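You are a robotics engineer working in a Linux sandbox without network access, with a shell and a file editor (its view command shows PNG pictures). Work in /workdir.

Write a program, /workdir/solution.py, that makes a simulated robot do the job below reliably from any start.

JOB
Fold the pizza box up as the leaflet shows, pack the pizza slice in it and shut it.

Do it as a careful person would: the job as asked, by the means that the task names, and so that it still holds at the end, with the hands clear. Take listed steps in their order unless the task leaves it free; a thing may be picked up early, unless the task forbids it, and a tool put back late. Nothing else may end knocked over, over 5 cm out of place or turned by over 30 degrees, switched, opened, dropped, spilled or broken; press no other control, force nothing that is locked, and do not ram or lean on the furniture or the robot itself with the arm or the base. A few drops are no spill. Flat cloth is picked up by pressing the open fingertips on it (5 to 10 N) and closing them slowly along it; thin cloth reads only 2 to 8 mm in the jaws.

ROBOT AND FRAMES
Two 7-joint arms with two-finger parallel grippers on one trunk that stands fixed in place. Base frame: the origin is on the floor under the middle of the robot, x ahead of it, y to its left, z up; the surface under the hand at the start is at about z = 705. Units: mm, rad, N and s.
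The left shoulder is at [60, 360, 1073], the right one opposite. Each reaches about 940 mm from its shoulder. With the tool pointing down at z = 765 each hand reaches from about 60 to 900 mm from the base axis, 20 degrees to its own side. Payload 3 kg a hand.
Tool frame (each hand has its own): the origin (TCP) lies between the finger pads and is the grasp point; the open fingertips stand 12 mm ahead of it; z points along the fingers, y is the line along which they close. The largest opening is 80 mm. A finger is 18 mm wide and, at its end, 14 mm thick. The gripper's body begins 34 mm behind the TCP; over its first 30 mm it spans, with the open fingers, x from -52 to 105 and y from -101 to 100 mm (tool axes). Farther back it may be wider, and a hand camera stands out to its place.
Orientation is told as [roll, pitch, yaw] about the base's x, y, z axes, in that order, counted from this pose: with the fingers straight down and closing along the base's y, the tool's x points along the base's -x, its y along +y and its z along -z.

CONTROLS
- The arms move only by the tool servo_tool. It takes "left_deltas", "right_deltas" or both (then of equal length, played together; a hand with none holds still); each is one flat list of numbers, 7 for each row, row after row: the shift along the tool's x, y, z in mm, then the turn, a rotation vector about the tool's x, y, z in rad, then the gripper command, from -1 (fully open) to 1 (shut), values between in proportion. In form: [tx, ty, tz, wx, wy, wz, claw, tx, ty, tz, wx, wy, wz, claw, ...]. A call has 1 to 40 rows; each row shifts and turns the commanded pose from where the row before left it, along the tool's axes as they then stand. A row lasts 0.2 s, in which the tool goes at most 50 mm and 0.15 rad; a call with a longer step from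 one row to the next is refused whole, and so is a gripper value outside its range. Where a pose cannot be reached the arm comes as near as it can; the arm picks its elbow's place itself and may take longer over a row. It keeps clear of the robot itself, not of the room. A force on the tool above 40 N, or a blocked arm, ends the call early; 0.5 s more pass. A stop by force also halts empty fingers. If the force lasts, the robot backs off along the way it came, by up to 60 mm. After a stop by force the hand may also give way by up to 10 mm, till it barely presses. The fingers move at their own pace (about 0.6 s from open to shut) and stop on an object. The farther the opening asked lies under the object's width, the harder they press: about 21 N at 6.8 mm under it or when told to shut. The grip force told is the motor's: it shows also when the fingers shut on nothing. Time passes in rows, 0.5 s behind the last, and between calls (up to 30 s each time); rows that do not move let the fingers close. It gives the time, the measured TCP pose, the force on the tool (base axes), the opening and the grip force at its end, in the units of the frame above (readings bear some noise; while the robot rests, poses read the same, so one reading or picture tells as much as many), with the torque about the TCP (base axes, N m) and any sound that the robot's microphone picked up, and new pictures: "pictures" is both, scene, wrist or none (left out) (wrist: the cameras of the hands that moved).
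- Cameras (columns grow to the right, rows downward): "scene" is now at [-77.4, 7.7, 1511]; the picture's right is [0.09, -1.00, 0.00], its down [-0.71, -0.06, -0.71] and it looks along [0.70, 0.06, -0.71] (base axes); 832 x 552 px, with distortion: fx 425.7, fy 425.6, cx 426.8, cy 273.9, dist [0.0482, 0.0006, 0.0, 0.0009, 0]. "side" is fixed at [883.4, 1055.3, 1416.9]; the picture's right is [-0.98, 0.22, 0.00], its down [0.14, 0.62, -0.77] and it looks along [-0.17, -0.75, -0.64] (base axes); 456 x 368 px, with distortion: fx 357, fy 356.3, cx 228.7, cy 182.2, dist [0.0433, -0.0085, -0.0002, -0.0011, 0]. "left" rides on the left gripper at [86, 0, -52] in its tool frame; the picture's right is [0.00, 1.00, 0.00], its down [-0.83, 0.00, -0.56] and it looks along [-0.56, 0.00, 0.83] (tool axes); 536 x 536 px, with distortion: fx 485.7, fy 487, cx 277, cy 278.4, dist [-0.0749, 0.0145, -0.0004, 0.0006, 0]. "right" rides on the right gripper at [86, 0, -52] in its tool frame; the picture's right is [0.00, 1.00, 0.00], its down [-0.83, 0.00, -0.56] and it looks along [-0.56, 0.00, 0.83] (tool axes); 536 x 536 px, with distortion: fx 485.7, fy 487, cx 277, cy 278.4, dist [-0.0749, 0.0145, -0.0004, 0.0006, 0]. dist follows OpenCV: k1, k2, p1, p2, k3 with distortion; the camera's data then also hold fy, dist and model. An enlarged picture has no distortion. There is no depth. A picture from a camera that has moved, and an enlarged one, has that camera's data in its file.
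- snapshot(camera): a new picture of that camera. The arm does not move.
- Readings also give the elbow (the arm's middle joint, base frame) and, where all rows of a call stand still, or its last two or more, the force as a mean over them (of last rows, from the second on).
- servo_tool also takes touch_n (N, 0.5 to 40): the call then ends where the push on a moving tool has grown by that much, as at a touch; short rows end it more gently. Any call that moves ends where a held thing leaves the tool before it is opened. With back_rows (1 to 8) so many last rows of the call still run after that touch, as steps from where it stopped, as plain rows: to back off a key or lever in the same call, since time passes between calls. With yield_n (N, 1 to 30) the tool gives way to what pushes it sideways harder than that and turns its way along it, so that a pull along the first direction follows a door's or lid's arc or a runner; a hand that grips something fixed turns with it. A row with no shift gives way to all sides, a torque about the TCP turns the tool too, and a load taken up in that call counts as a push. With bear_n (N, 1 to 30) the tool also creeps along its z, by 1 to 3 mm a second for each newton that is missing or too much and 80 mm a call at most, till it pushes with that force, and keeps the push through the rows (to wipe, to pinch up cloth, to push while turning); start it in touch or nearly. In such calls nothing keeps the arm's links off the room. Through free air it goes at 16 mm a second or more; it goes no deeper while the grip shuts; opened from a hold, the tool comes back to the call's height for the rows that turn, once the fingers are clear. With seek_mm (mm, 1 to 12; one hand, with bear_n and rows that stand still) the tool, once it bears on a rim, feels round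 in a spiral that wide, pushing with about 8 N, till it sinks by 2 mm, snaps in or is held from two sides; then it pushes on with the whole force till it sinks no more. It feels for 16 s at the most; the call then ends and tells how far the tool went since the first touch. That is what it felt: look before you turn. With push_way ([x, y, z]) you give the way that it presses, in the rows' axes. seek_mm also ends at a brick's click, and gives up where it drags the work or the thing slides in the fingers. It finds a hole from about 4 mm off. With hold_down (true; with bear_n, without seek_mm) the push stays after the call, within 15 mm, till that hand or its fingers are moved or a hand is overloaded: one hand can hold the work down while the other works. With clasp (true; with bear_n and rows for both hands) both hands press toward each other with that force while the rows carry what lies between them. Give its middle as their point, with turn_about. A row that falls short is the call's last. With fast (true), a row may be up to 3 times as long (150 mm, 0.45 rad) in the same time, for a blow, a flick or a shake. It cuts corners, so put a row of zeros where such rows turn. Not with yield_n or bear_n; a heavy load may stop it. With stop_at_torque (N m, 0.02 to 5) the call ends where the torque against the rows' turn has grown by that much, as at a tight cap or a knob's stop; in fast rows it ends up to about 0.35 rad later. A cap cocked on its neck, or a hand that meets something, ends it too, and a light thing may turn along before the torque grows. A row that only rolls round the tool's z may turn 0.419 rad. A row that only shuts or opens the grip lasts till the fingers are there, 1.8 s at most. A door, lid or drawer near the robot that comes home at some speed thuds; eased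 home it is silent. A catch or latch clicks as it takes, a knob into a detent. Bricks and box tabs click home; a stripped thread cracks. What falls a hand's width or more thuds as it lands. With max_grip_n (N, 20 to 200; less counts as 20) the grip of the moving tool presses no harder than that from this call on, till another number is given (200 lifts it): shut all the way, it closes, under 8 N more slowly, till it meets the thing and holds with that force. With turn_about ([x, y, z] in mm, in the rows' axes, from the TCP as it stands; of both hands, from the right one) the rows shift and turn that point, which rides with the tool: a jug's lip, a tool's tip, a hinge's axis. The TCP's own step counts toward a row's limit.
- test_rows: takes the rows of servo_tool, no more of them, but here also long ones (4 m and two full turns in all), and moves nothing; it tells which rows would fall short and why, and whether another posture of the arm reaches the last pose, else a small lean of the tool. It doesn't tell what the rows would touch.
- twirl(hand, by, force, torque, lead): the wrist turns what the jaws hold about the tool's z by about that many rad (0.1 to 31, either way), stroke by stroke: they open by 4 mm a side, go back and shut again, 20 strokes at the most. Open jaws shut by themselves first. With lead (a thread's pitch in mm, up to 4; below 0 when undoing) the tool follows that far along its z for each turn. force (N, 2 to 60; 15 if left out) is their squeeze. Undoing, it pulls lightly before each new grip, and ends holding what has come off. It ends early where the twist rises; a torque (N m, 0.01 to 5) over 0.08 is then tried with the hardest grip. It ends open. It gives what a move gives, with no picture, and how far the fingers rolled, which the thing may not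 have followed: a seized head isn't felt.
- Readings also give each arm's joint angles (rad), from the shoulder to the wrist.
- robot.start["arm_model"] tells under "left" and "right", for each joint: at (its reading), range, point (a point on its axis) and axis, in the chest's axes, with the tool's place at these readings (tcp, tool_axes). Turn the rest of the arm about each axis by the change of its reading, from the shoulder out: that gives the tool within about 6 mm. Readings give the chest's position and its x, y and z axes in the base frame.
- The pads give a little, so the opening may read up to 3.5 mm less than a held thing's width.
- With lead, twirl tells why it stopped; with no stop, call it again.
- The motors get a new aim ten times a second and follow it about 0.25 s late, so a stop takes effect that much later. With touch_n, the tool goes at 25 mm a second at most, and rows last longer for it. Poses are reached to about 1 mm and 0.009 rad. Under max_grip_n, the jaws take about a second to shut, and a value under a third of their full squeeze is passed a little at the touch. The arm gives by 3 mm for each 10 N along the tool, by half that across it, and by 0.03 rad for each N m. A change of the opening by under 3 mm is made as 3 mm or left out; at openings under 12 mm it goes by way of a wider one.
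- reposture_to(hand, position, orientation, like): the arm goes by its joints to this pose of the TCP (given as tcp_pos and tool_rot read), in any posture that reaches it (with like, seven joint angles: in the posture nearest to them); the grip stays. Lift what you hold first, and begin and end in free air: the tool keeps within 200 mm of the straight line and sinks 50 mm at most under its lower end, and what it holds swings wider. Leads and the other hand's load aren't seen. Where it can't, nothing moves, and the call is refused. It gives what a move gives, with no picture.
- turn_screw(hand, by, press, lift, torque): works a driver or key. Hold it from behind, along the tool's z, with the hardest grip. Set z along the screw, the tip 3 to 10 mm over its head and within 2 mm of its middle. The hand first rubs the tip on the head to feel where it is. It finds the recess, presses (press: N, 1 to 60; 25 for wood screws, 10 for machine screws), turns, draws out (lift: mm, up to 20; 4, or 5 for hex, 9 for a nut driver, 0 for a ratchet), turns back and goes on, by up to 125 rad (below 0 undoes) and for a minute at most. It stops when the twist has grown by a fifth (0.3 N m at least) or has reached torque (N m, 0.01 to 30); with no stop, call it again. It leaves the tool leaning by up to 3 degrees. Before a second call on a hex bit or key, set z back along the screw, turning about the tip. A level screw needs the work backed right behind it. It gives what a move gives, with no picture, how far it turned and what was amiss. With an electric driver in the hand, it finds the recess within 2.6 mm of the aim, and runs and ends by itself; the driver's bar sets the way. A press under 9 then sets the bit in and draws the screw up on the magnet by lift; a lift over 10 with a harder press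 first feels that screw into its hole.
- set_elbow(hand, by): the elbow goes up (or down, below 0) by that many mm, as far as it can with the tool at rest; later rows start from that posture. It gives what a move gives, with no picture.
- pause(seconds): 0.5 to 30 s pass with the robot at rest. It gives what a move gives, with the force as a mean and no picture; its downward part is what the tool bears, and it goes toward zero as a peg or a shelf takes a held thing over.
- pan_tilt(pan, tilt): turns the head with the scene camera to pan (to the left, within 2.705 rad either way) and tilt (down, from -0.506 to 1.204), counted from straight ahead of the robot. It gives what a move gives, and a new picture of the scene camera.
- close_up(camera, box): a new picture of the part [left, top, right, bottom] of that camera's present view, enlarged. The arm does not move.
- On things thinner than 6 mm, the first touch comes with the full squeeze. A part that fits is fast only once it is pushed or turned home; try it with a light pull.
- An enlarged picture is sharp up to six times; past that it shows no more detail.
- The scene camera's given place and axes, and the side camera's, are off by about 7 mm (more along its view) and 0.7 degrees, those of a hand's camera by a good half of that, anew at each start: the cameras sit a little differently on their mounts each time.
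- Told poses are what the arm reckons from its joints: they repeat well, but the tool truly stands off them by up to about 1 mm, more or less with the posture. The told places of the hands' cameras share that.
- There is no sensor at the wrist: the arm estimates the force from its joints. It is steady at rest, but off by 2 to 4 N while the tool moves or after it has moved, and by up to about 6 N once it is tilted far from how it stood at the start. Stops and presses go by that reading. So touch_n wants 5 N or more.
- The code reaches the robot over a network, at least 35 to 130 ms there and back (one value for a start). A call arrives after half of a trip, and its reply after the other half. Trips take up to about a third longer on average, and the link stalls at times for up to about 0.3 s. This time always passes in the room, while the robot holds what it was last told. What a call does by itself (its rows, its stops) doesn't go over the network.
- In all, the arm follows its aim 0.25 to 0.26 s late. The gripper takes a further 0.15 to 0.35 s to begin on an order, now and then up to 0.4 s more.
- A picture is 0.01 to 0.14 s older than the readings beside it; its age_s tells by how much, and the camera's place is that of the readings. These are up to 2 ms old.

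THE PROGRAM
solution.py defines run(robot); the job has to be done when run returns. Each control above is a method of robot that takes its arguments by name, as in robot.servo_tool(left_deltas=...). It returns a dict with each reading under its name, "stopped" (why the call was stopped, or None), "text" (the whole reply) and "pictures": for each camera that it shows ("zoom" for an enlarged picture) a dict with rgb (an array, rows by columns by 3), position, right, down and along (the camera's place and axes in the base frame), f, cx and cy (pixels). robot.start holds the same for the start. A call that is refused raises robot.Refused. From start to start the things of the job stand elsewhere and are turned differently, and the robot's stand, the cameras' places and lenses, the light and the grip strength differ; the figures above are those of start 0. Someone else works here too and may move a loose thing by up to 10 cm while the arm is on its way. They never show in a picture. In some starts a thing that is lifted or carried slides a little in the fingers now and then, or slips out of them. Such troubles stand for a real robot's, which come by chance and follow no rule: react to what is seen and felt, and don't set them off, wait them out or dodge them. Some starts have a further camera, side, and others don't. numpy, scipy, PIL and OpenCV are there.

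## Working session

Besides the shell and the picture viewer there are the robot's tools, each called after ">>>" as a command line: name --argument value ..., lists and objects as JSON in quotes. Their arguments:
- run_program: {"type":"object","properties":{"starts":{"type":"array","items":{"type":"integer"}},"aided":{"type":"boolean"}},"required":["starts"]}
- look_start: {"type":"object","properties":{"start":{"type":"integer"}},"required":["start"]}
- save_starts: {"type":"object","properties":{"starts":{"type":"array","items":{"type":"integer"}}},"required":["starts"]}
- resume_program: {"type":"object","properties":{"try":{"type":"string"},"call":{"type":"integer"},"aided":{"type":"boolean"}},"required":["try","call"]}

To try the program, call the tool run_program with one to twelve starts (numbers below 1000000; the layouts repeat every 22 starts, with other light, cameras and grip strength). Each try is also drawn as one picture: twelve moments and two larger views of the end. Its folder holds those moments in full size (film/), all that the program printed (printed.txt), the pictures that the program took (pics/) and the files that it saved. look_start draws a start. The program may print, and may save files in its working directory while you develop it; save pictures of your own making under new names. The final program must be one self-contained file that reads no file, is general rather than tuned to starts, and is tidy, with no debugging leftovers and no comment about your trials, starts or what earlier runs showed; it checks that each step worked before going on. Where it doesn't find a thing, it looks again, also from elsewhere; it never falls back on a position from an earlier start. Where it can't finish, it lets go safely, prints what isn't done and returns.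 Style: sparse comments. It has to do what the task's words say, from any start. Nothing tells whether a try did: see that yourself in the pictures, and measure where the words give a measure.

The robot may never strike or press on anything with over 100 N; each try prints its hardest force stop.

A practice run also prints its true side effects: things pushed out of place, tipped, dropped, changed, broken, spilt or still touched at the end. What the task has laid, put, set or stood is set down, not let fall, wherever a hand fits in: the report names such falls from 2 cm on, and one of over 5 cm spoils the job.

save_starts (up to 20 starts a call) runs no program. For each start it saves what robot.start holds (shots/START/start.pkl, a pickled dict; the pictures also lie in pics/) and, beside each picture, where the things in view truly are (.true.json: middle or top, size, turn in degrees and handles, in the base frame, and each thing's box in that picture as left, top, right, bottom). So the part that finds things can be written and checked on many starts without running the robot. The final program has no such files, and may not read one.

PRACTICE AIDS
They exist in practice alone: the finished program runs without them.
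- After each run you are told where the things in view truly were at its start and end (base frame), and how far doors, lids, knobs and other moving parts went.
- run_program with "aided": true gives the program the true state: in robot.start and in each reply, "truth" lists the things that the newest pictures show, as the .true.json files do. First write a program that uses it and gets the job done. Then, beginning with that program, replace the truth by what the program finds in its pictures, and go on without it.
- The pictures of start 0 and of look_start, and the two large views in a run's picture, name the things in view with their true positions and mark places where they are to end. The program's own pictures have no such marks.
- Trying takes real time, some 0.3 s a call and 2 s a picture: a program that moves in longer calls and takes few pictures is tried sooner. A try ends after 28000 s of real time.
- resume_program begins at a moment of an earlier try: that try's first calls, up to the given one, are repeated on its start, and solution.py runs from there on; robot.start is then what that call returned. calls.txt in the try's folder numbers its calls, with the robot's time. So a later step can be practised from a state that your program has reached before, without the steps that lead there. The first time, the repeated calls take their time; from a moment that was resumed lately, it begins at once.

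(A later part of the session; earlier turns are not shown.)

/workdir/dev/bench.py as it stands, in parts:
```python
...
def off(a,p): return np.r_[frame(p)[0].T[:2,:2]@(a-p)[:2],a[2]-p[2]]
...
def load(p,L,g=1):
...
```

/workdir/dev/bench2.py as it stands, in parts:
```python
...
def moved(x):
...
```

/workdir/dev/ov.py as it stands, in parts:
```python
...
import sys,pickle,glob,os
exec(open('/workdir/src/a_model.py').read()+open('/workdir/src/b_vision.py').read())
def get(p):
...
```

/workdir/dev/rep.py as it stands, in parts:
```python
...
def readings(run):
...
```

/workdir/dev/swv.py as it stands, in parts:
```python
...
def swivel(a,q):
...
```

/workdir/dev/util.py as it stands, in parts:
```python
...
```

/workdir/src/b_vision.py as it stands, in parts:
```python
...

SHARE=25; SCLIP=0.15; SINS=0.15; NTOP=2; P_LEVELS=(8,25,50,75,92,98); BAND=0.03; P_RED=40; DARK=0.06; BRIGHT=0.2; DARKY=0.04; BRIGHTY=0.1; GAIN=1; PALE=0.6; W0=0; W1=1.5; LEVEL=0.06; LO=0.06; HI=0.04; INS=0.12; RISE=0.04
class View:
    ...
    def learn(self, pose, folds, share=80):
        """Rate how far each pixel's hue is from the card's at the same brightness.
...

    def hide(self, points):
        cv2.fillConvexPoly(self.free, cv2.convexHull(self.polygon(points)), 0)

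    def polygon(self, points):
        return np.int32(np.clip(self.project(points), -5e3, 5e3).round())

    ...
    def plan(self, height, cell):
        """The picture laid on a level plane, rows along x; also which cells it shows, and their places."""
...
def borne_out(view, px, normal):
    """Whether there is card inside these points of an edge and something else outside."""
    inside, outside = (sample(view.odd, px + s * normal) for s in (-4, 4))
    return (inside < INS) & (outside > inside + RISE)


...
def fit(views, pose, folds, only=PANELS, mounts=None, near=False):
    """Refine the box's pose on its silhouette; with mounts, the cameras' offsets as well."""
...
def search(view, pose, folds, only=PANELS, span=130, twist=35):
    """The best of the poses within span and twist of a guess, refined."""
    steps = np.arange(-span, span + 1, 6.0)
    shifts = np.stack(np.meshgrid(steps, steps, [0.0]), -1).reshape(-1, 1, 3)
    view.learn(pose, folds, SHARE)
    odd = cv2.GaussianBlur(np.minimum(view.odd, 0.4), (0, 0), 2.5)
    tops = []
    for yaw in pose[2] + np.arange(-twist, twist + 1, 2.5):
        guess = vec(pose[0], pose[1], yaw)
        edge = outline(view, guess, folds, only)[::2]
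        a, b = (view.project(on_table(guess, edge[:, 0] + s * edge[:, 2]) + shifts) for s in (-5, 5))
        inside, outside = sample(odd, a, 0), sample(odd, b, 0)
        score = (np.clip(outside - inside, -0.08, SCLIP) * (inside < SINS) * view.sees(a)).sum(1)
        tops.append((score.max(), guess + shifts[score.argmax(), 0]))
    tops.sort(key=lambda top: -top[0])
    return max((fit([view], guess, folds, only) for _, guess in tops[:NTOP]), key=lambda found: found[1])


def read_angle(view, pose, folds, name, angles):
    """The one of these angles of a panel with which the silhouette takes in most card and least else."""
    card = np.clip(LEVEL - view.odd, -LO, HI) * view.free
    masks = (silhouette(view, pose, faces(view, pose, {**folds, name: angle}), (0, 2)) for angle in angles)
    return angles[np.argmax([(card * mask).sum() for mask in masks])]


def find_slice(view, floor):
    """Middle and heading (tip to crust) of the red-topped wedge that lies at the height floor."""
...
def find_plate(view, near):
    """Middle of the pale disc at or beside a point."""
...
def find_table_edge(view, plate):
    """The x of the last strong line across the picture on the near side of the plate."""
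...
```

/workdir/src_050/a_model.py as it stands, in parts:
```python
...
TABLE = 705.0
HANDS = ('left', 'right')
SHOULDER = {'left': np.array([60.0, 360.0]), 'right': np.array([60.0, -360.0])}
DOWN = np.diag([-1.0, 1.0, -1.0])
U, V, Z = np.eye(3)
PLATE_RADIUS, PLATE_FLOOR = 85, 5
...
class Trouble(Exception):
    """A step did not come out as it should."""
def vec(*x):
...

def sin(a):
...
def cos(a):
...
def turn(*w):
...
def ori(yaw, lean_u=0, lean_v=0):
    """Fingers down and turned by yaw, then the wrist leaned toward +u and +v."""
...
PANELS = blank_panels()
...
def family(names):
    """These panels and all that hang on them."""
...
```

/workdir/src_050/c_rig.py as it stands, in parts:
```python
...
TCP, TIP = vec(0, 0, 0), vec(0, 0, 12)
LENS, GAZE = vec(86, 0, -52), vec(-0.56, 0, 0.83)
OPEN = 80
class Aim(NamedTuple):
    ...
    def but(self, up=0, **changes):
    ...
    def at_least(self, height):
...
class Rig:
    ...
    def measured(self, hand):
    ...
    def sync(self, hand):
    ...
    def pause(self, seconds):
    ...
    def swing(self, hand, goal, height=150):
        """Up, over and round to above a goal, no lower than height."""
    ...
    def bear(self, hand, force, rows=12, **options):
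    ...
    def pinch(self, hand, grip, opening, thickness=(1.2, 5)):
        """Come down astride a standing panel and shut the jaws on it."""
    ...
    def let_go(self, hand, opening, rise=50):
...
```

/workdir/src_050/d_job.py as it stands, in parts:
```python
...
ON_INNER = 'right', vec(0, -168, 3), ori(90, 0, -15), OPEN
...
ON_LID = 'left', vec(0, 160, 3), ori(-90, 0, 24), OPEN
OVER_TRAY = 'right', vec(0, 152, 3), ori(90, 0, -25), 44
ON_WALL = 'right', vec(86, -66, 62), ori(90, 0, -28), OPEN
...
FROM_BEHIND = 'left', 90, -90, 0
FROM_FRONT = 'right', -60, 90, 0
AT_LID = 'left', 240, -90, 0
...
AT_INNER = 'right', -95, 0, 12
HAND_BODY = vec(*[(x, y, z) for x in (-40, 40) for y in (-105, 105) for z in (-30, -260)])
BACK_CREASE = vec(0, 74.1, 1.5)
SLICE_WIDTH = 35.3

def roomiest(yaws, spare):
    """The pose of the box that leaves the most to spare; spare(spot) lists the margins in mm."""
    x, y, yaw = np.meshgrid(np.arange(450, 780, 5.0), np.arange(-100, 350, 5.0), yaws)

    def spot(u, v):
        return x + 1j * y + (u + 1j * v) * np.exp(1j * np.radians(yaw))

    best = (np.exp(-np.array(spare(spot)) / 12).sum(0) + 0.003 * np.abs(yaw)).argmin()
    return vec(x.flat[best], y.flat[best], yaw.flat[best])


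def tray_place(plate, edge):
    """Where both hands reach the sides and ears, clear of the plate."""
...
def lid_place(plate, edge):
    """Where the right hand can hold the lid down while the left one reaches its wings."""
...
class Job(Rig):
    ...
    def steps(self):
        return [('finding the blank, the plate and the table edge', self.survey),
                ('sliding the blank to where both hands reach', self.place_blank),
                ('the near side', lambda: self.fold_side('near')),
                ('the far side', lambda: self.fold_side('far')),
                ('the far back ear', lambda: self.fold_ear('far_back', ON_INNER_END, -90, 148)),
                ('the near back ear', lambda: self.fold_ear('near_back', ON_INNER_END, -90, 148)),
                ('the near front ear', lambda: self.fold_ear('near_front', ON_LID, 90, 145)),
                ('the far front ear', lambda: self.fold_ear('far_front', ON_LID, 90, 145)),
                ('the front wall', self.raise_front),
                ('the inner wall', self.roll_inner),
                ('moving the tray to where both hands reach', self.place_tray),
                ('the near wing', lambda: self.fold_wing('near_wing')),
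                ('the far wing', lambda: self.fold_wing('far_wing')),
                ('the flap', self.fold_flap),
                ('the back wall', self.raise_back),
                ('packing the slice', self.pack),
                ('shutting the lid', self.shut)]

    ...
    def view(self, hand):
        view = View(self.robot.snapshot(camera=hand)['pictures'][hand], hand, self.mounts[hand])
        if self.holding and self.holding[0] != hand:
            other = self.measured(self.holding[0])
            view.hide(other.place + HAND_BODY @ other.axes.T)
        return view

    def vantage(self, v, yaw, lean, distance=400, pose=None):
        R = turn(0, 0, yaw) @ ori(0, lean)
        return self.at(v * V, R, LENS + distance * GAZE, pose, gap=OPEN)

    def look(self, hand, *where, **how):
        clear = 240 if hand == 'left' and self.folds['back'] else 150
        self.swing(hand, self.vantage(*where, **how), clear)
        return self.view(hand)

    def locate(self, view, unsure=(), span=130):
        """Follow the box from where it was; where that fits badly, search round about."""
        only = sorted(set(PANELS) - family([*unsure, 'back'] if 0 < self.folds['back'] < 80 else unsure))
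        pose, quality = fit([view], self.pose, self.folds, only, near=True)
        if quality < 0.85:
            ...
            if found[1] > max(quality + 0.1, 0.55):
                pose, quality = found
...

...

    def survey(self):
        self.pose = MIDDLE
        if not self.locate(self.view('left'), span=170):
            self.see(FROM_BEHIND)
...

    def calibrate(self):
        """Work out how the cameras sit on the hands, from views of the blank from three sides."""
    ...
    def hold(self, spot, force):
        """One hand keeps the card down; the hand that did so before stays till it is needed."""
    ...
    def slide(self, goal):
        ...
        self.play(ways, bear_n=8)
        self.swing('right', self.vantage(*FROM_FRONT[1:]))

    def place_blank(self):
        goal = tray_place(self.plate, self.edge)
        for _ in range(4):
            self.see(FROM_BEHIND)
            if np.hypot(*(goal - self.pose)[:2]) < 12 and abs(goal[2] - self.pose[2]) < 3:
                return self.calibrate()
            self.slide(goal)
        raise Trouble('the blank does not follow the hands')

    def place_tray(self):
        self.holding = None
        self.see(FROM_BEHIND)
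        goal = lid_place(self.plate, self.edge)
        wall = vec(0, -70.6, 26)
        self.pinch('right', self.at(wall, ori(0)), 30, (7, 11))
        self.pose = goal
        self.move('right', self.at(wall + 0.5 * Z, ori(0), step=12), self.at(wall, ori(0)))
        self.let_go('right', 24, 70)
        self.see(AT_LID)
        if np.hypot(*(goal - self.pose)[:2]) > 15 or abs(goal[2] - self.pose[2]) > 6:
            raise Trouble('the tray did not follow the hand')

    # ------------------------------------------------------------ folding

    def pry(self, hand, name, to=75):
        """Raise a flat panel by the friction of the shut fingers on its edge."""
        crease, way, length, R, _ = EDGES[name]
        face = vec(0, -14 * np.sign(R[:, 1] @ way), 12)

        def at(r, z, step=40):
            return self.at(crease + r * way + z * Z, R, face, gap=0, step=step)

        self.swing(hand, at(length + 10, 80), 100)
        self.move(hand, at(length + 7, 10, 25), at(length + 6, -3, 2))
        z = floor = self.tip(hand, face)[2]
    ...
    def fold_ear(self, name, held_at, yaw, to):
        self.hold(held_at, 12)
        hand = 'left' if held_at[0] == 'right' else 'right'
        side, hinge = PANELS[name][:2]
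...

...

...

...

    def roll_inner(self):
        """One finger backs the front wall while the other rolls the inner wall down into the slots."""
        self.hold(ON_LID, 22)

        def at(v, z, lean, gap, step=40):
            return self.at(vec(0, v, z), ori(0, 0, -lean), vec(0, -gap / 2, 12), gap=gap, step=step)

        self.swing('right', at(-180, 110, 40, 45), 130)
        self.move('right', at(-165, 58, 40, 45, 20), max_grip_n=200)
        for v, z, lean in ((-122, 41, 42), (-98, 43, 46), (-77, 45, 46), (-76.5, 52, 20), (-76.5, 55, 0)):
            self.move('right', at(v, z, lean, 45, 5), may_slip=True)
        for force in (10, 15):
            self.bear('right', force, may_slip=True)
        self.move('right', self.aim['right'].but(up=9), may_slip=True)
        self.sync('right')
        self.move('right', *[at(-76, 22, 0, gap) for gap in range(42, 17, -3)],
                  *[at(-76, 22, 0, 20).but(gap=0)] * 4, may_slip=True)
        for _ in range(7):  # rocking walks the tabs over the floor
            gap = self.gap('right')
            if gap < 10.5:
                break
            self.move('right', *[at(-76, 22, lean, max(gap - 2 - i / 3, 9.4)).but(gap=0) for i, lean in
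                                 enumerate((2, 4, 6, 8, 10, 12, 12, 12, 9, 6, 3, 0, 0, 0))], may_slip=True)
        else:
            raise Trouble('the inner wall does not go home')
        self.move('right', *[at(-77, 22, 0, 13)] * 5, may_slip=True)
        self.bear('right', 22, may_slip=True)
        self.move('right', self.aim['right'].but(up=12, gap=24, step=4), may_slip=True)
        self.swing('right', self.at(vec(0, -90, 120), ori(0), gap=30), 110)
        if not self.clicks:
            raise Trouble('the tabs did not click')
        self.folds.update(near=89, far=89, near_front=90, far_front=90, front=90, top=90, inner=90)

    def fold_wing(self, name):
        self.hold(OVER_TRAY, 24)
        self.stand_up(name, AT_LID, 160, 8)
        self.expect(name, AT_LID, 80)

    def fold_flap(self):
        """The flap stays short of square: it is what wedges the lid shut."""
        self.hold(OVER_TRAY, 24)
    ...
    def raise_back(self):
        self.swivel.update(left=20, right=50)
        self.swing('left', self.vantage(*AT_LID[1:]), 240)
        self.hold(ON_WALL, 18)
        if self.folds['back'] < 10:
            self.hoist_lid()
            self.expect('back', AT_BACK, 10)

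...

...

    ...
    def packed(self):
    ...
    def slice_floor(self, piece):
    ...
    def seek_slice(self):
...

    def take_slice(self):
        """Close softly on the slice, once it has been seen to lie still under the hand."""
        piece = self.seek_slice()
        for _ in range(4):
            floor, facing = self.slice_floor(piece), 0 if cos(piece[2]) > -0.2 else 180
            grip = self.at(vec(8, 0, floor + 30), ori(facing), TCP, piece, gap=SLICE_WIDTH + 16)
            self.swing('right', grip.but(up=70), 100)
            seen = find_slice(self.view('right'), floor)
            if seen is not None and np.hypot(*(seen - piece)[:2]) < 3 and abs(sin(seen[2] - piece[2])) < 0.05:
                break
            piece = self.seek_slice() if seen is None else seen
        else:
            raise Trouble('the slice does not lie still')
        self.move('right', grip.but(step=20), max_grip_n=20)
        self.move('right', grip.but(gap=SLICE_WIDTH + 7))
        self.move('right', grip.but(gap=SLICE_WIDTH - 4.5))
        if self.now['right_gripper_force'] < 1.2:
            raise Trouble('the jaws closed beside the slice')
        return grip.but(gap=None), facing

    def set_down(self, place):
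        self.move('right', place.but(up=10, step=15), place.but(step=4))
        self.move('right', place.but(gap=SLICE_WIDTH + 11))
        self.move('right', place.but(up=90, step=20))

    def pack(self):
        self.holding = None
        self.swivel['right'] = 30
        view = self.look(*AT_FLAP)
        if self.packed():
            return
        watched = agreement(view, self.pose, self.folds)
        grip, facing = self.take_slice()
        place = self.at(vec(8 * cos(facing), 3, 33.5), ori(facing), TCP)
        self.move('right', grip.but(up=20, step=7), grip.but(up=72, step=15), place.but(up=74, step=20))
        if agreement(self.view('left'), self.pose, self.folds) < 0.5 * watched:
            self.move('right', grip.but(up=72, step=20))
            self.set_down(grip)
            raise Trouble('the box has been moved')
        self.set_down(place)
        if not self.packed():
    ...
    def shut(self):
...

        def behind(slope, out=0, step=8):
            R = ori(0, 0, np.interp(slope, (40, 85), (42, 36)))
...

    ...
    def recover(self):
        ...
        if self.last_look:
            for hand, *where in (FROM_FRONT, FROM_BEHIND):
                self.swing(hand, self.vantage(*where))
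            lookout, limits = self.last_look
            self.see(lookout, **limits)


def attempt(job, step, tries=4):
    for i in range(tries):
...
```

```bash
cd /workdir; python3 - <<'E'
import re
p='src/b_vision.py'; s=open(p).read()
s=re.sub(r'SHARE=25;.*\n','',s)
for a,b in (('P_LEVELS','(8, 25, 50, 75, 92, 98)'),('LEVEL - view.odd, -LO, HI','0.06 - view.odd, -0.06, 0.04'),('inside < INS','inside < 0.12'),('inside + RISE','inside + 0.04'),('folds, SHARE','folds, 10'),('SCLIP','0.15'),('SINS','0.15'),('NTOP','2')):
    assert a in s,a; s=s.replace(a,b)
s=s.replace('''    def hide(self, points):
        cv2.fillConvexPoly(self.free, cv2.convexHull(self.polygon(points)), 0)
''','''    def hide(self, points):
        ahead = points[(points - self.place) @ self.axes[:, 2] > 60]
        if len(ahead):
            cv2.fillConvexPoly(self.free, cv2.convexHull(self.polygon(ahead)), 0)
''')
open(p,'w').write(s)

p='src/d_job.py'; s=open(p).read()
def rep(a,b):
    global s
    assert s.count(a)==1,(s.count(a),a); s=s.replace(a,b)
def between(a,b,new):
    global s
    i=s.index(a); j=s.index(b,i); s=s[:i]+new+s[j:]
rep("for z in (-30, -260)])","for z in range(-270, 0, 60)])")
rep('''def roomiest(''','''def close(pose, other, mm, degrees):
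    return np.hypot(*(pose - other)[:2]) < mm and abs(sin(pose[2] - other[2])) < sin(degrees)


def roomiest(''')
rep("self.place_tray),","self.hold_lid),")
rep('''        if self.holding and self.holding[0] != hand:
            other = self.measured(self.holding[0])
            view.hide(other.place + HAND_BODY @ other.axes.T)
''','''        other = self.measured(OTHER[hand])
        view.hide(other.place + HAND_BODY @ other.axes.T)
''')
between("    def locate(","    def survey(",'''    def locate(self, view, unsure=(), span=130, twist=35):
        """Follow the box from where it was; where that fits badly, search round about."""
        unsure = [*unsure, *(name for name in ('front', 'back') if 0 < self.folds[name] < 80)]
        only = sorted(set(PANELS) - family(unsure))
        pose, quality = fit([view], self.pose, self.folds, only, near=True)
        if quality < 0.85:
            found = search(view, self.pose, self.folds, only, span, twist)
            if found[1] > min(max(quality + 0.1, 0.78), quality + 0.45):
                pose, quality = found
        if quality > 0.45:
            self.pose = pose
        view.learn(self.pose, self.folds)
        return quality

    def see(self, lookout, **limits):
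        """Find the box anew, and the angle of each named panel, up to its limit."""
        self.last_look = lookout, limits
        hand, v, yaw, lean = lookout
        unsure = [name for name in limits if self.folds[name] > 45]
        for aside, distance in ((0, 400), (20, 480), (-20, 480)):
            view = self.look(hand, v, yaw + aside, lean, distance)
            if self.locate(view, unsure, *((24, 5) if self.holding else ())) > 0.45 or self.holding:
                break
        else:
            raise Trouble('the box is not to be seen')
        for name, limit in limits.items():
            self.folds[name] = read_angle(view, self.pose, self.folds, name, np.arange(limit, -1, -2.0))
        return view

    def watch(self):
        """Make sure, with the left hand's camera as it stands, that the box has not been moved."""
        before = self.pose
        if self.locate(self.view('left')) < 0.25 or not close(self.pose, before, 9, 3):
            raise Trouble('the box has been moved')

''')
rep("if not self.locate(self.view('left'), span=170):","if self.locate(self.view('left'), span=170) < 0.6:")
between("    def place_blank(","    # ------------------------------------------------------------ folding",'''    def place_blank(self):
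        goal = tray_place(self.plate, self.edge)
        for _ in range(4):
            self.see(FROM_BEHIND)
            if close(self.pose, goal, 12, 3):
                self.calibrate()
                self.hold(ON_INNER, 25)
                return self.watch()
            self.slide(goal)
        raise Trouble('the blank does not follow the hands')

    def place_tray(self):
        """Drag the tray by its front wall."""
        goal, wall = lid_place(self.plate, self.edge), vec(0, -70.6, 26)
        self.holding = None
        for _ in range(3):
            self.see(AT_TRAY_LEFT if self.folds['back'] else FROM_BEHIND)
            if close(self.pose, goal, 15, 6):
                return
            self.swing('right', self.at(wall, ori(0), gap=30), 110)
            self.watch()
            self.pinch('right', self.at(wall, ori(0)), 30, (7, 11))
            self.pose = goal
            self.move('right', self.at(wall + 0.5 * Z, ori(0), step=12), self.at(wall, ori(0)))
            self.let_go('right', 24, 70)
        raise Trouble('the tray does not follow the hand')

    def hold_lid(self):
        self.place_tray()
        self.see(AT_LID)
        self.hold(OVER_TRAY, 24)
        self.watch()

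''')
rep("hand = 'left' if held_at[0] == 'right' else 'right'","hand = OTHER[held_at[0]]")
between("    def roll_inner(","    def fold_wing(",'''    def roll_inner(self):
        """One finger backs the front wall while the other rolls the inner wall down into the slots."""
        self.last_look = FROM_BEHIND, {}
        self.hold(ON_LID, 22)

        def at(v, z, lean, gap, step=40):
            return self.at(vec(0, v, z), ori(0, 0, -lean), vec(0, -gap / 2, 12), gap=gap, step=step)

        def move(*way, **options):
            self.move('right', *way, may_slip=True, **options)

        def seat(opening):
            move(*[at(-77, 22, 0, opening)] * 6)
            self.bear('right', 26, 18, may_slip=True)
            move(self.aim['right'].but(up=9, gap=opening + 4))
            self.sync('right')

        self.swing('right', at(-180, 110, 40, 45), 130)
        move(at(-165, 58, 40, 45, 20), max_grip_n=200)
        for v, z, lean in ((-122, 41, 42), (-98, 43, 46), (-77, 45, 46), (-76.5, 52, 20), (-76.5, 55, 0)):
            move(at(v, z, lean, 45, 5))
        for force in (10, 15):
            self.bear('right', force, may_slip=True)
        move(self.aim['right'].but(up=9))
        self.sync('right')
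        move(*[at(-76, 22, 0, gap) for gap in range(42, 17, -3)])
        for opening in (13, 10, 10.6, 9.5, 10, 10.3):
            move(*[at(-76, 22, 0, min(self.gap('right') - 3, 18)).but(gap=0)] * 4)
            for _ in range(5):  # rocking walks the tabs over the floor
                gap = self.gap('right')
                if gap < 10 or self.clicks:
                    break
                move(*[at(-76, 22, lean, max(gap - 2 - i / 3, 9.4)).but(gap=0)
                       for i, lean in enumerate((2, 4, 6, 8, 10, 12, 12, 12, 9, 6, 3, 0, 0, 0))])
            seat(opening)
            if self.clicks:
                break
        else:
            move(*[at(-79, 26, 0, gap) for gap in range(20, OPEN + 1, 10)], at(-79, 90, 0, OPEN, 15))
            raise Trouble('the tabs do not click into the slots')
        if opening < 13:
            seat(13)
        self.folds.update(near=89, far=89, near_front=90, far_front=90, front=90, top=90, inner=90)
        self.let_go('right', 24, 70)
        self.swing('right', self.at(vec(0, -90, 120), ori(0), gap=30), 110)

''')
rep('''        self.swing('left', self.vantage(*AT_LID[1:]), 240)
        self.hold(ON_WALL, 18)
''','''        self.swing('left', self.vantage(*AT_LID[1:]), 240)
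        self.hold(ON_WALL, 18)
        self.watch()
''')
between("    def take_slice(","        def behind(slope",'''    def take_slice(self):
        """Close softly on the slice, once it has been seen to lie still under the hand."""
        piece = self.seek_slice()
        for _ in range(4):
            floor, facing = self.slice_floor(piece), 0 if cos(piece[2]) > -0.2 else 180
            grip = self.at(vec(8, 0, floor + 28.5), ori(facing), TCP, piece, gap=SLICE_WIDTH + 16)
            self.swing('right', grip.but(up=70), 100)
            seen = find_slice(self.view('right'), floor)
            if seen is not None and close(seen, piece, 3, 3):
                break
            piece = self.seek_slice() if seen is None else seen
        else:
            raise Trouble('the slice does not lie still')
        self.move('right', grip.but(step=20), max_grip_n=20)
        self.move('right', grip.but(gap=SLICE_WIDTH + 7))
        self.move('right', grip.but(gap=SLICE_WIDTH - 4.5), may_slip=True)
        if not self.holds_slice():
            raise Trouble('the jaws closed beside the slice')
        return grip.but(gap=None), facing

    def holds_slice(self):
        """The grip force flickers on a soft thing, so it is read more than once."""
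        for _ in range(3):
            self.pause(0.6)
            if self.now['right_gripper_force'] > 0.8:
                return True
        return False

    def carry(self, *way):
        for aim in way:
            for _ in range(5):
                self.move('right', aim, may_slip=True)
                if not self.now['stopped']:
                    break
                if not self.holds_slice():
                    raise Trouble('the slice has slipped out of the jaws')

    def set_down(self, place):
        self.carry(place.but(up=10, step=15), place.but(step=4))
        self.move('right', place.but(gap=SLICE_WIDTH + 11), may_slip=True)
        self.move('right', *[place.but(gap=SLICE_WIDTH + 11)] * 2, place.but(up=90, step=20))

    def pack(self):
        self.holding = None
        self.swivel['right'] = 30
        self.swing('left', self.vantage(*AT_TRAY_LEFT[1:]), 240)
        if self.packed():
            return
        grip, facing = self.take_slice()
        place = self.at(vec(8 * cos(facing), 3, 32), ori(facing), TCP)
        try:
            self.carry(grip.but(up=20, step=7), grip.but(up=80, step=15), place.but(up=82, step=20))
            self.watch()
        except Trouble:
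            if self.holds_slice():
                self.carry(self.aim['right'].at_least(115), grip.but(up=80, step=20))
                self.set_down(grip)
            raise
        self.set_down(place)
        if not self.packed():
            raise Trouble('the slice is not in the box')

    def shut(self):
        self.hold(ON_WALL, 18)
        self.watch()

''')
rep('''            self.see(lookout, **limits)
''','''            self.see(lookout, **limits)
        if self.folds['front'] == 90 and not close(self.pose, lid_place(self.plate, self.edge), 30, 10):
            self.place_tray()
''')
open(p,'w').write(s)
p='src/a_model.py'; s=open(p).read()
s=s.replace("HANDS = ('left', 'right')\n","HANDS = ('left', 'right')\nOTHER = {'left': 'right', 'right': 'left'}\n")
open(p,'w').write(s)
E
cat dev/mock2.py
```

```text
"""python3 dev/mock2.py START... : kinematic dry run of src/*.py; prints the tight margins of each step"""
import sys,os,types; sys.path.insert(0,'/workdir/dev')
os.environ['OMP_NUM_THREADS']='1'; os.environ['OPENBLAS_NUM_THREADS']='1'
from mock import *
from util import truth
import json
EDGE={0:480,6:535,17:568,21:480}
try: EDGE.update({int(k):v for k,v in json.load(open('/workdir/dev/edges.json')).items()})
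except Exception: pass
def dry(start,verbose=False,only=None):
    m=types.ModuleType('sol'); exec(''.join(open(f'/workdir/src/{n}.py').read() for n in('a_model','b_vision','c_rig','d_job')),m.__dict__)
    m.R0=m.DOWN; m.rpy=lambda r:Rot.from_euler('xyz',r).as_matrix()@m.DOWN
    r=Mock(start,m); r.quiet=True; T=truth(start%22); r.plate=np.array(T['pizza plate']['centre'][:2]); b=T['pizza box']; sl=T['pizza slice']
    edge=EDGE.get(start%22,r.plate[0]-210); true=m.vec(*b['centre'][:2],b['yaw']); job=m.Job(r); job.pose=true
    class G:
        a=property(lambda s:job.folds); B=property(lambda s:m.frame(job.pose)[0]); o=property(lambda s:m.frame(job.pose)[1])
    r.g=G(); st=dict(n=0,packed=False,gap=None,seen=0)
    check=r.check; note=r.note
    def note2(k,v,w=''):
        if k not in r.worst or v<r.worst[k][0]:
            f=sys._getframe(); N=[]
            while f:
                if f.f_code.co_filename=='<string>': N.append(f.f_code.co_name)
                f=f.f_back
            note(k,v,w+'@'+'<'.join([n for n in N if n not in('play','move','<lambda>','stand_up','look')][:2]))
    r.note=note2
    def check2(D):
        check(D)
        for h in r.arm:
            r.note(h[0]+'q13',2.1-np.abs(r.q[h][[0,2]]).max())
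            p,R=r.pose[h]; P=box_pts(hand_boxes(r.gap[h]),60)@R.T+p; C,rad=r.arm[h].spheres(r.q[h]); P=np.vstack([P,C]); rad=np.r_[np.zeros(len(P)-len(C)),rad]
            r.note('leaf',(np.maximum(np.maximum(edge+455+0.2*(P[:,2]-705)-P[:,0],P[:,2]-970),130-P[:,1])-rad).min())
            r.note('junk',(np.maximum(np.maximum(edge+260-P[:,0],P[:,2]-903),P[:,1]-(r.plate[1]-200))-rad).min())
    r.check=check2; rep=r.reposture_to
    def rep2(hand,**k):
        q=r.q[hand]; x=rep(hand,**k); st['rep']=st.get('rep','')+hand[0]; r.t+=3
        mid=r.arm[hand].fk((q+r.q[hand])/2)[0]; r.note('dev',30-np.linalg.norm(mid-r.pose[hand][0])); return x
    r.reposture_to=rep2
    if not verbose: r.pts={}
    job.view=lambda h:None
    def locate(view,only=(),span=0):
        if st['seen']<1: job.pose=true
        st['seen']+=1; return True
    job.locate=locate
    m.fit=lambda v,p,*a:(p,1); m.agreement=lambda *a:1
    m.read_angle=lambda v,p,f,n,a:{'near':88,'far':88}.get(n,f[n]) if f[n]>80 else f[n]
    m.find_slice=lambda v,fl:m.vec(*job.pose[:2],job.pose[2]) if st['packed'] else (None if fl==3 else m.vec(*sl['centre'][:2],sl['yaw']+90))
    m.find_plate=lambda *a:r.plate; m.find_table_edge=lambda *v:edge
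    def force(h): st['n']+=1; return (0 if st['n']%5==1 else 99)*m.EDGES[st.get('name','top')][1]
    job.force=force; pry=job.pry
    job.bear_down=lambda *a:None
    def pry2(h,n,*a): st['name']=n; st['n']=0; pry(h,n,*a)
    job.pry=pry2; job.clicks=1; r.start['right_gripper_force']=3
    job.gap=lambda h:9.4 if job.folds['front']>40 and h=='right' else 2.7
    sd=job.set_down
    def sd2(p): sd(p); st['packed']=True
    job.set_down=sd2
    lim={'arms':15,'ltab':8,'rtab':8,'lreach':12,'rreach':12,'llim':4,'rlim':4,'plate':8,'lerr':-1,'rerr':-1,'lhop':-15,'rhop':-15,'leaf':25,'junk':20,'dev':0,'lq13':0,'rq13':0}
    if verbose: lim.update(lbox=4,rbox=4)
    out=[]; poses=[]
    for i,(name,step) in enumerate(job.steps()):
        t0=r.t
        if i==15: pl=r.plate; r.plate=None; job.plate=pl; m.find_plate=lambda *a:pl; r.check=check
        step()
        bad=' '.join(f"{k}={v[0]:.0f}{'('+v[1]+')' if v[1] else ''}" for k,v in sorted(r.worst.items()) if k in lim and v[0]<lim[k]+(10 if verbose and lim[k]>0 else 0))
        if verbose: print(f'{name[:22]:22s} {r.t-t0:4.0f}s',st.pop('rep',''),bad)
        elif bad: out.append(f'{i}:{bad}')
        if i in(1,10): poses.append(tuple(int(x) for x in job.pose))
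        r.worst={}
    print(start,round(edge),*poses,f't={r.t:.0f}',len(st.get('rep','')),'; '.join(out),flush=True)
if __name__=='__main__':
    for s in sys.argv[1:]: dry(int(s),len(sys.argv)==2)
```

```bash
cd /workdir; python3 - <<'E'
p='src/d_job.py'; s=open(p).read()
def rep(a,b):
    global s
    assert s.count(a)==1,(s.count(a),a); s=s.replace(a,b)
rep("self.see(AT_TRAY_LEFT if self.folds['back'] else FROM_BEHIND)","self.see(FROM_BEHIND)")
rep("self.swing('left', self.vantage(*AT_TRAY_LEFT[1:]), 240)","self.go(*FROM_BEHIND)")
rep('''        self.swing('left', self.vantage(*AT_LID[1:]), 240)
        self.hold(ON_WALL, 18)
        self.watch()
''','''        self.go(*AT_LID)
        self.hold(ON_WALL, 18)
        self.go(*FROM_BEHIND)
        self.watch()
''')
rep('''    def vantage(self, v, yaw, lean, distance=400, pose=None):
        R = turn(0, 0, yaw) @ ori(0, lean)
        return self.at(v * V, R, LENS + distance * GAZE, pose, gap=OPEN)

    def look(self, hand, *where, **how):
        clear = 240 if hand == 'left' and self.folds['back'] else 150
        self.swing(hand, self.vantage(*where, **how), clear)
        return self.view(hand)
''','''    def go(self, hand, v, yaw, lean, distance=400, pose=None):
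        """Take a hand to where its camera looks at the box (or at the thing at pose)."""
        R = turn(0, 0, yaw) @ ori(0, lean)
        clear = 240 if hand == 'left' and self.folds['back'] else 150
        self.swing(hand, self.at(v * V, R, LENS + distance * GAZE, pose, gap=OPEN), clear)

    def look(self, hand, *where, **how):
        self.go(hand, *where, **how)
        return self.view(hand)
''')
s=s.replace("self.swing('right', self.vantage(*FROM_FRONT[1:]))","self.go(*FROM_FRONT)")
rep('''            for hand, *where in (FROM_FRONT, FROM_BEHIND):
                self.swing(hand, self.vantage(*where))
''','''            self.go(*FROM_FRONT)
            self.go(*FROM_BEHIND)
''')
assert 'vantage' not in s
open(p,'w').write(s)
p='dev/mock2.py'; s=open(p).read()
rep("def locate(view,only=(),span=0):","def locate(view,only=(),span=0,twist=0):")
open(p,'w').write(s)
E
python3 dev/mock2.py 0 2>&1 | tail -20 | cut -c1-400
```

```text
finding the blank, the    1s  
sliding the blank to w   72s lllrllll llim=12(q7@swing<go) lq13=-0(@swing<go)
the near side            52s l 
the far side             49s  
the far back ear         31s  plate=17(@press<hold)
the near back ear        28s  plate=17(@swing<pinch)
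the near front ear       32s  lbox=10(cam/flap@press<hold) ltab=13(@press<hold) plate=17(@swing<press)
the far front ear        28s  lbox=10(cam/flap@swing<pinch) ltab=13(@swing<pinch)
the front wall           73s  lbox=10(cam/flap@swing<go) ltab=13(@swing<go) rbox=9(body/inner@push<raise_front)
the inner wall           37s r lbox=10(cam/flap@swing<roll_inner) ltab=13(@swing<roll_inner) rbox=-18(body/inner@roll_inner) rtab=18(@roll_inner)
moving the tray to whe   29s lrr rbox=6(cam/far_back@press<hold) rtab=11(@press<hold)
the near wing            44s  arms=15(15-15@push<fold_wing) lbox=8(body/near_wing@push<fold_wing) rbox=6(cam/far_back@swing<pry) rtab=11(@swing<pry)
the far wing             44s  arms=15(15-15@push<fold_wing) lbox=8(body/far_wing@push<fold_wing) rbox=6(cam/far_back@swing<pry) rtab=11(@swing<pry)
the flap                 45s l arms=19(lbody@pry<fold_flap) rbox=6(cam/far_back@swing<pry) rtab=11(@swing<pry)
the back wall            75s llrr lbox=1(body/flap@raise_back) ltab=17(@raise_back) rbox=6(cam/far_back@swing<go) rtab=11(@swing<go)
packing the slice        27s  rbox=4(body/front@carry<set_down)
shutting the lid         61s  lbox=-23(arm/flap@shut) ltab=15(@shut)
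0 480 (570, 185, 0) (600, 90, 5) t=729 0 
```

```bash
cd /workdir; export OMP_NUM_THREADS=1 OPENBLAS_NUM_THREADS=1; (python3 dev/mock2.py 1 2 3 4 5 6 7 8 9 10 > /tmp/m1.txt 2>&1 & python3 dev/mock2.py 11 12 13 14 15 16 17 18 19 20 21 > /tmp/m2.txt 2>&1; wait); cat /tmp/m1.txt /tmp/m2.txt | cut -c1-330
```

```text
1 464 (570, 170, -2) (600, 75, 5) t=717 14 1:lq13=-0(@swing<go); 11:arms=15(15-15@push<fold_wing); 12:arms=15(15-15@push<fold_wing)
2 467 (570, 170, 0) (600, 75, 5) t=744 23 1:lq13=-0(@swing<go); 11:arms=15(15-15@push<fold_wing); 12:arms=15(15-15@push<fold_wing)
3 427 (530, 200, -2) (575, 100, 5) t=749 24 1:lq13=-0(@swing<go); 11:arms=15(15-15@push<fold_wing); 12:arms=15(15-15@push<fold_wing)
4 400 (530, 180, 0) (570, 80, 5) t=782 34 1:lq13=-0(@swing<go); 11:arms=15(15-15@push<fold_wing); 12:arms=15(15-15@push<fold_wing)
5 425 (520, 230, 0) (565, 130, 5) t=754 26 1:lq13=-0(@swing<go); 11:arms=15(15-15@push<fold_wing); 12:arms=15(15-15@push<fold_wing)
6 535 (615, 155, 0) (640, 65, 5) t=718 14 11:arms=15(15-15@push<fold_wing); 12:arms=15(15-15@push<fold_wing)
7 459 (565, 170, 0) (595, 75, 5) t=764 29 1:lq13=-0(@swing<go); 11:arms=15(15-15@push<fold_wing); 12:arms=15(15-15@push<fold_wing)
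8 380 (520, 180, 0) (560, 75, 5) t=758 27 1:lq13=-0(@swing<go); 11:arms=15(15-15@push<fold_wing); 12:arms=15(15-15@push<fold_wing); 14:lq13=-1(@raise_back)
9 460 (565, 170, 0) (595, 75, 5) t=761 28 1:lq13=-0(@swing<go); 11:arms=15(15-15@push<fold_wing); 12:arms=15(15-15@push<fold_wing)
10 363 (520, 235, -10) (555, 135, 5) t=751 25 1:lq13=-0(@swing<go); 4:plate=7(@press<hold); 5:plate=7(@swing<pinch); 6:plate=7(@swing<press); 11:arms=15(15-15@push<fold_wing); 12:arms=15(15-15@push<fold_wing); 14:llim=3(q1@raise_back) lq13=-1(@raise_back)
11 459 (565, 170, -2) (595, 75, 5) t=762 29 1:lq13=-0(@swing<go); 11:arms=15(15-15@push<fold_wing); 12:arms=15(15-15@push<fold_wing)
12 355 (520, 240, -12) (550, 140, 5) t=731 18 11:arms=15(15-15@push<fold_wing); 12:arms=15(15-15@push<fold_wing); 14:lq13=-0(@pinch<hoist_lid)
13 378 (525, 180, 0) (560, 75, 5) t=744 22 11:arms=15(15-15@push<fold_wing); 12:arms=15(15-15@push<fold_wing); 14:lq13=-1(@raise_back)
14 394 (525, 185, 0) (570, 80, 5) t=743 22 11:arms=15(15-15@push<fold_wing); 12:arms=15(15-15@push<fold_wing)
15 404 (530, 180, 0) (575, 80, 5) t=766 30 1:lq13=-0(@swing<go); 11:arms=15(15-15@push<fold_wing); 12:arms=15(15-15@push<fold_wing)
16 446 (550, 190, -2) (585, 90, 5) t=745 23 1:lq13=-0(@swing<go); 11:arms=15(15-15@push<fold_wing); 12:arms=15(15-15@push<fold_wing)
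17 568 (635, 150, -2) (655, 65, 5) t=742 22 4:plate=6(@press<hold); 5:plate=6(@swing<pinch); 6:plate=6(@swing<press); 7:rreach=12(@fold_ear); 11:arms=15(15-15@push<fold_wing); 12:arms=15(15-15@push<fold_wing)
18 502 (595, 155, 0) (625, 60, 5) t=731 18 11:arms=15(15-15@push<fold_wing); 12:arms=15(15-15@push<fold_wing)
19 419 (540, 180, 0) (580, 80, 5) t=756 26 1:lq13=-0(@swing<go); 11:arms=15(15-15@push<fold_wing); 12:arms=15(15-15@push<fold_wing)
20 433 (550, 170, 0) (585, 75, 5) t=778 33 1:lq13=-0(@swing<go); 11:arms=15(15-15@push<fold_wing); 12:arms=15(15-15@push<fold_wing)
21 480 (580, 160, 0) (610, 70, 5) t=703 9 1:lq13=-0(@swing<go); 11:arms=15(15-15@push<fold_wing); 12:arms=15(15-15@push<fold_wing)
```

```bash
cd /workdir; cat > dev/bench3.py <<'E'
# python3 dev/bench3.py SRC EXPR RUNS GAINS : calibrate, slice, plate and edge under exposure changes
import sys,json; B=sys.argv; sys.argv=B[:3]; exec(open('/workdir/dev/bench.py').read())
for run in sorted(r for g in B[3].split(',') for r in glob.glob('/workdir/runs/'+g)):
    L=readings(run); P=sorted(glob.glob(run+'/v*.pkl')); D=[get(p) for p in P]
    for g in map(float,B[4].split(',')):
        out=[run[14:],g]
        cal=[p for p,d in zip(P,D) if d['by'] in('calibrate','<listcomp>') ][:6]
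        dv=[load(p,L,g) for p in cal]; m={h:np.zeros(6) for h in HANDS}
        pose,q=fit([v for d,v in dv],dv[0][0]['pose'],dv[0][0]['folds'],PANELS,m); out+=['cal',off(pose,dv[0][0]['p']).round(1),round(q,2)]
        for p,d in zip(P,D):
            if d['by'] in('survey','seek_slice','pack','g','step') and d['hand']=='right' or d['by']=='see' and d['look'][0][1]==0:
                d,v=load(p,L,g); t=d['T'].get('pizza slice'); s=find_slice(v,PLATE_FLOOR if d['by']!='see' else 3)
                if not t: continue
                if s is None: out.append(d['by'][:4]+':None'); continue
                out.append(d['by'][:4]+':'+str(np.r_[s[:2]-t['centre'][:2],(s[2]-t['yaw'])%180-90].round().astype(int)))
                if d['by']=='survey':
                    pl=find_plate(v,s); out.append(None if pl is None else (pl-d['T']['pizza plate']['centre'][:2]).round().astype(int)); out.append(pl is not None and find_table_edge(v,pl) and round(find_table_edge(v,pl)))
        print(*out[:13])
E
export OMP_NUM_THREADS=1 OPENBLAS_NUM_THREADS=1; python3 dev/bench3.py src "" "050*" 1,0.5,1.4
```

```text
050_start44 1.0 cal [-0.4  0.8 -0.1] 0.69 surv:[-3 -6  0] [-5 -5] 479 see:None see:[-4  2  4] seek:[-1  0  0] pack:[-1  1  0] see:[-2 -1  0]
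050_start44 0.5 cal [-0.5  0.8 -0.1] 0.59 surv:[-3 -6  0] [-5 -5] 479 see:None see:[-4  2  4] seek:[-1  0  0] pack:[-1  1  0] see:[-2 -1  0]
050_start44 1.4 cal [-0.4  0.7 -0.2] 0.69 surv:[-3 -6  0] [-5 -5] 479 see:None see:[-4  2  4] seek:[-1  0  0] pack:[-1  1  0] see:None
050_start50 1.0 cal [-0.3  0.5 -0. ] 0.98 surv:[-14   2   6] [-4  4] 523 see:None seek:[0 1 0] pack:[0 1 0] see:[0 1 1]
050_start50 0.5 cal [-0.4  0.5 -0. ] 0.95 surv:[-14   2   5] [-4  4] 523 see:None seek:[0 1 1] pack:[0 1 0] see:[0 1 0]
050_start50 1.4 cal [-0.3  0.4 -0. ] 0.94 surv:[-14   2   6] [-2  4] 523 see:None seek:[0 1 0] pack:[0 1 0] see:None
050_start56 1.0 cal [0.6 0.5 0.3] 1.0 surv:[ 5 -1  0] [5 0] 390
050_start56 0.5 cal [0.6 0.5 0.3] 1.0 surv:[ 5 -1  0] [5 0] 390
050_start56 1.4 cal [0.5 0.6 0.3] 0.92 surv:[ 5 -1  1] [5 0] 390
050_start58 1.0 cal [-0.2  0.4  0.2] 1.0 surv:[0 9 0] [-2  7] 384
050_start58 0.5 cal [-0.2  0.4  0.2] 0.99 surv:[0 9 0] [-2  7] 384
050_start58 1.4 cal [-0.2  0.4  0.2] 0.93 surv:[0 9 0] [-2  7] 382
050_start61 1.0 cal [-0.   1.3 -0.1] 0.99 surv:None surv:None surv:[-6  2  1] [-6  3] 530 see:None seek:[1 0 0] pack:[ 0 -1 -1]
050_start61 0.5 cal [-0.1  1.3 -0.1] 0.98 surv:None surv:None surv:[-6  2  1] [-6  3] 530 see:None seek:[1 0 0] pack:[ 0 -1 -1]
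050_start61 1.4 cal [ 0.   1.3 -0.1] 0.94 surv:None surv:None surv:[-6  2  1] [-6  3] 530 see:None seek:[1 0 0] pack:[ 0 -1 -1]
050_start64 1.0 cal [ 0.4 -0.7 -0.1] 1.0 surv:[-2 -4 -1] [-2 -5] 430 see:None seek:[ 0 -1 -1] pack:[ 0  0 -1] see:[ 0  0 -1]
050_start64 0.5 cal [ 0.4 -0.8 -0.1] 1.0 surv:[-2 -4 -1] [-2 -5] 430 see:None seek:[ 0 -1 -1] pack:[ 0  0 -1] see:[0 0 0]
050_start64 1.4 cal [ 0.5 -0.6 -0.1] 0.91 surv:[-2 -4 -1] [-2 -5] 430 see:None seek:[ 0 -1 -1] pack:[ 0  0 -1] see:[ 0  0 -1]
```

```bash
cd /workdir; cat > /tmp/sl.py <<'E'
import sys; B=sys.argv; sys.argv=['','src','']; exec(open('/workdir/dev/bench.py').read())
ims=[]
for a in B[1:]:
    p,g=a.split(':'); d,v=load(p,readings(os.path.dirname(p)),float(g)); rgb,seen,grid=v.plan(35,1.0); s=np.log(rgb+8)@(1,-2,1)
    ims.append(np.vstack([cv2.resize(np.uint8(v.rgb[...,::-1]),(400,400)),cv2.applyColorMap(np.uint8(np.clip(s[100:500,100:500]/0.84,0,1)*255),cv2.COLORMAP_JET)]))
cv2.imwrite('/tmp/c.png',np.hstack(ims))
E
ls runs/050_start61/*.pkl | head -4; ls runs/050_start50/*.pkl | tail -3; python3 /tmp/sl.py $(ls runs/050_start61/*.pkl | sed -n 2,3p | sed 's/$/:1/') runs/050_start44/v373.pkl:1.4 $(ls runs/050_start50/*.pkl | tail -2 | head -1):1.4
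```

```text
runs/050_start61/v001.pkl
runs/050_start61/v003.pkl
runs/050_start61/v005.pkl
runs/050_start61/v009.pkl
runs/050_start50/v289.pkl
runs/050_start50/v294.pkl
runs/050_start50/v318.pkl
```

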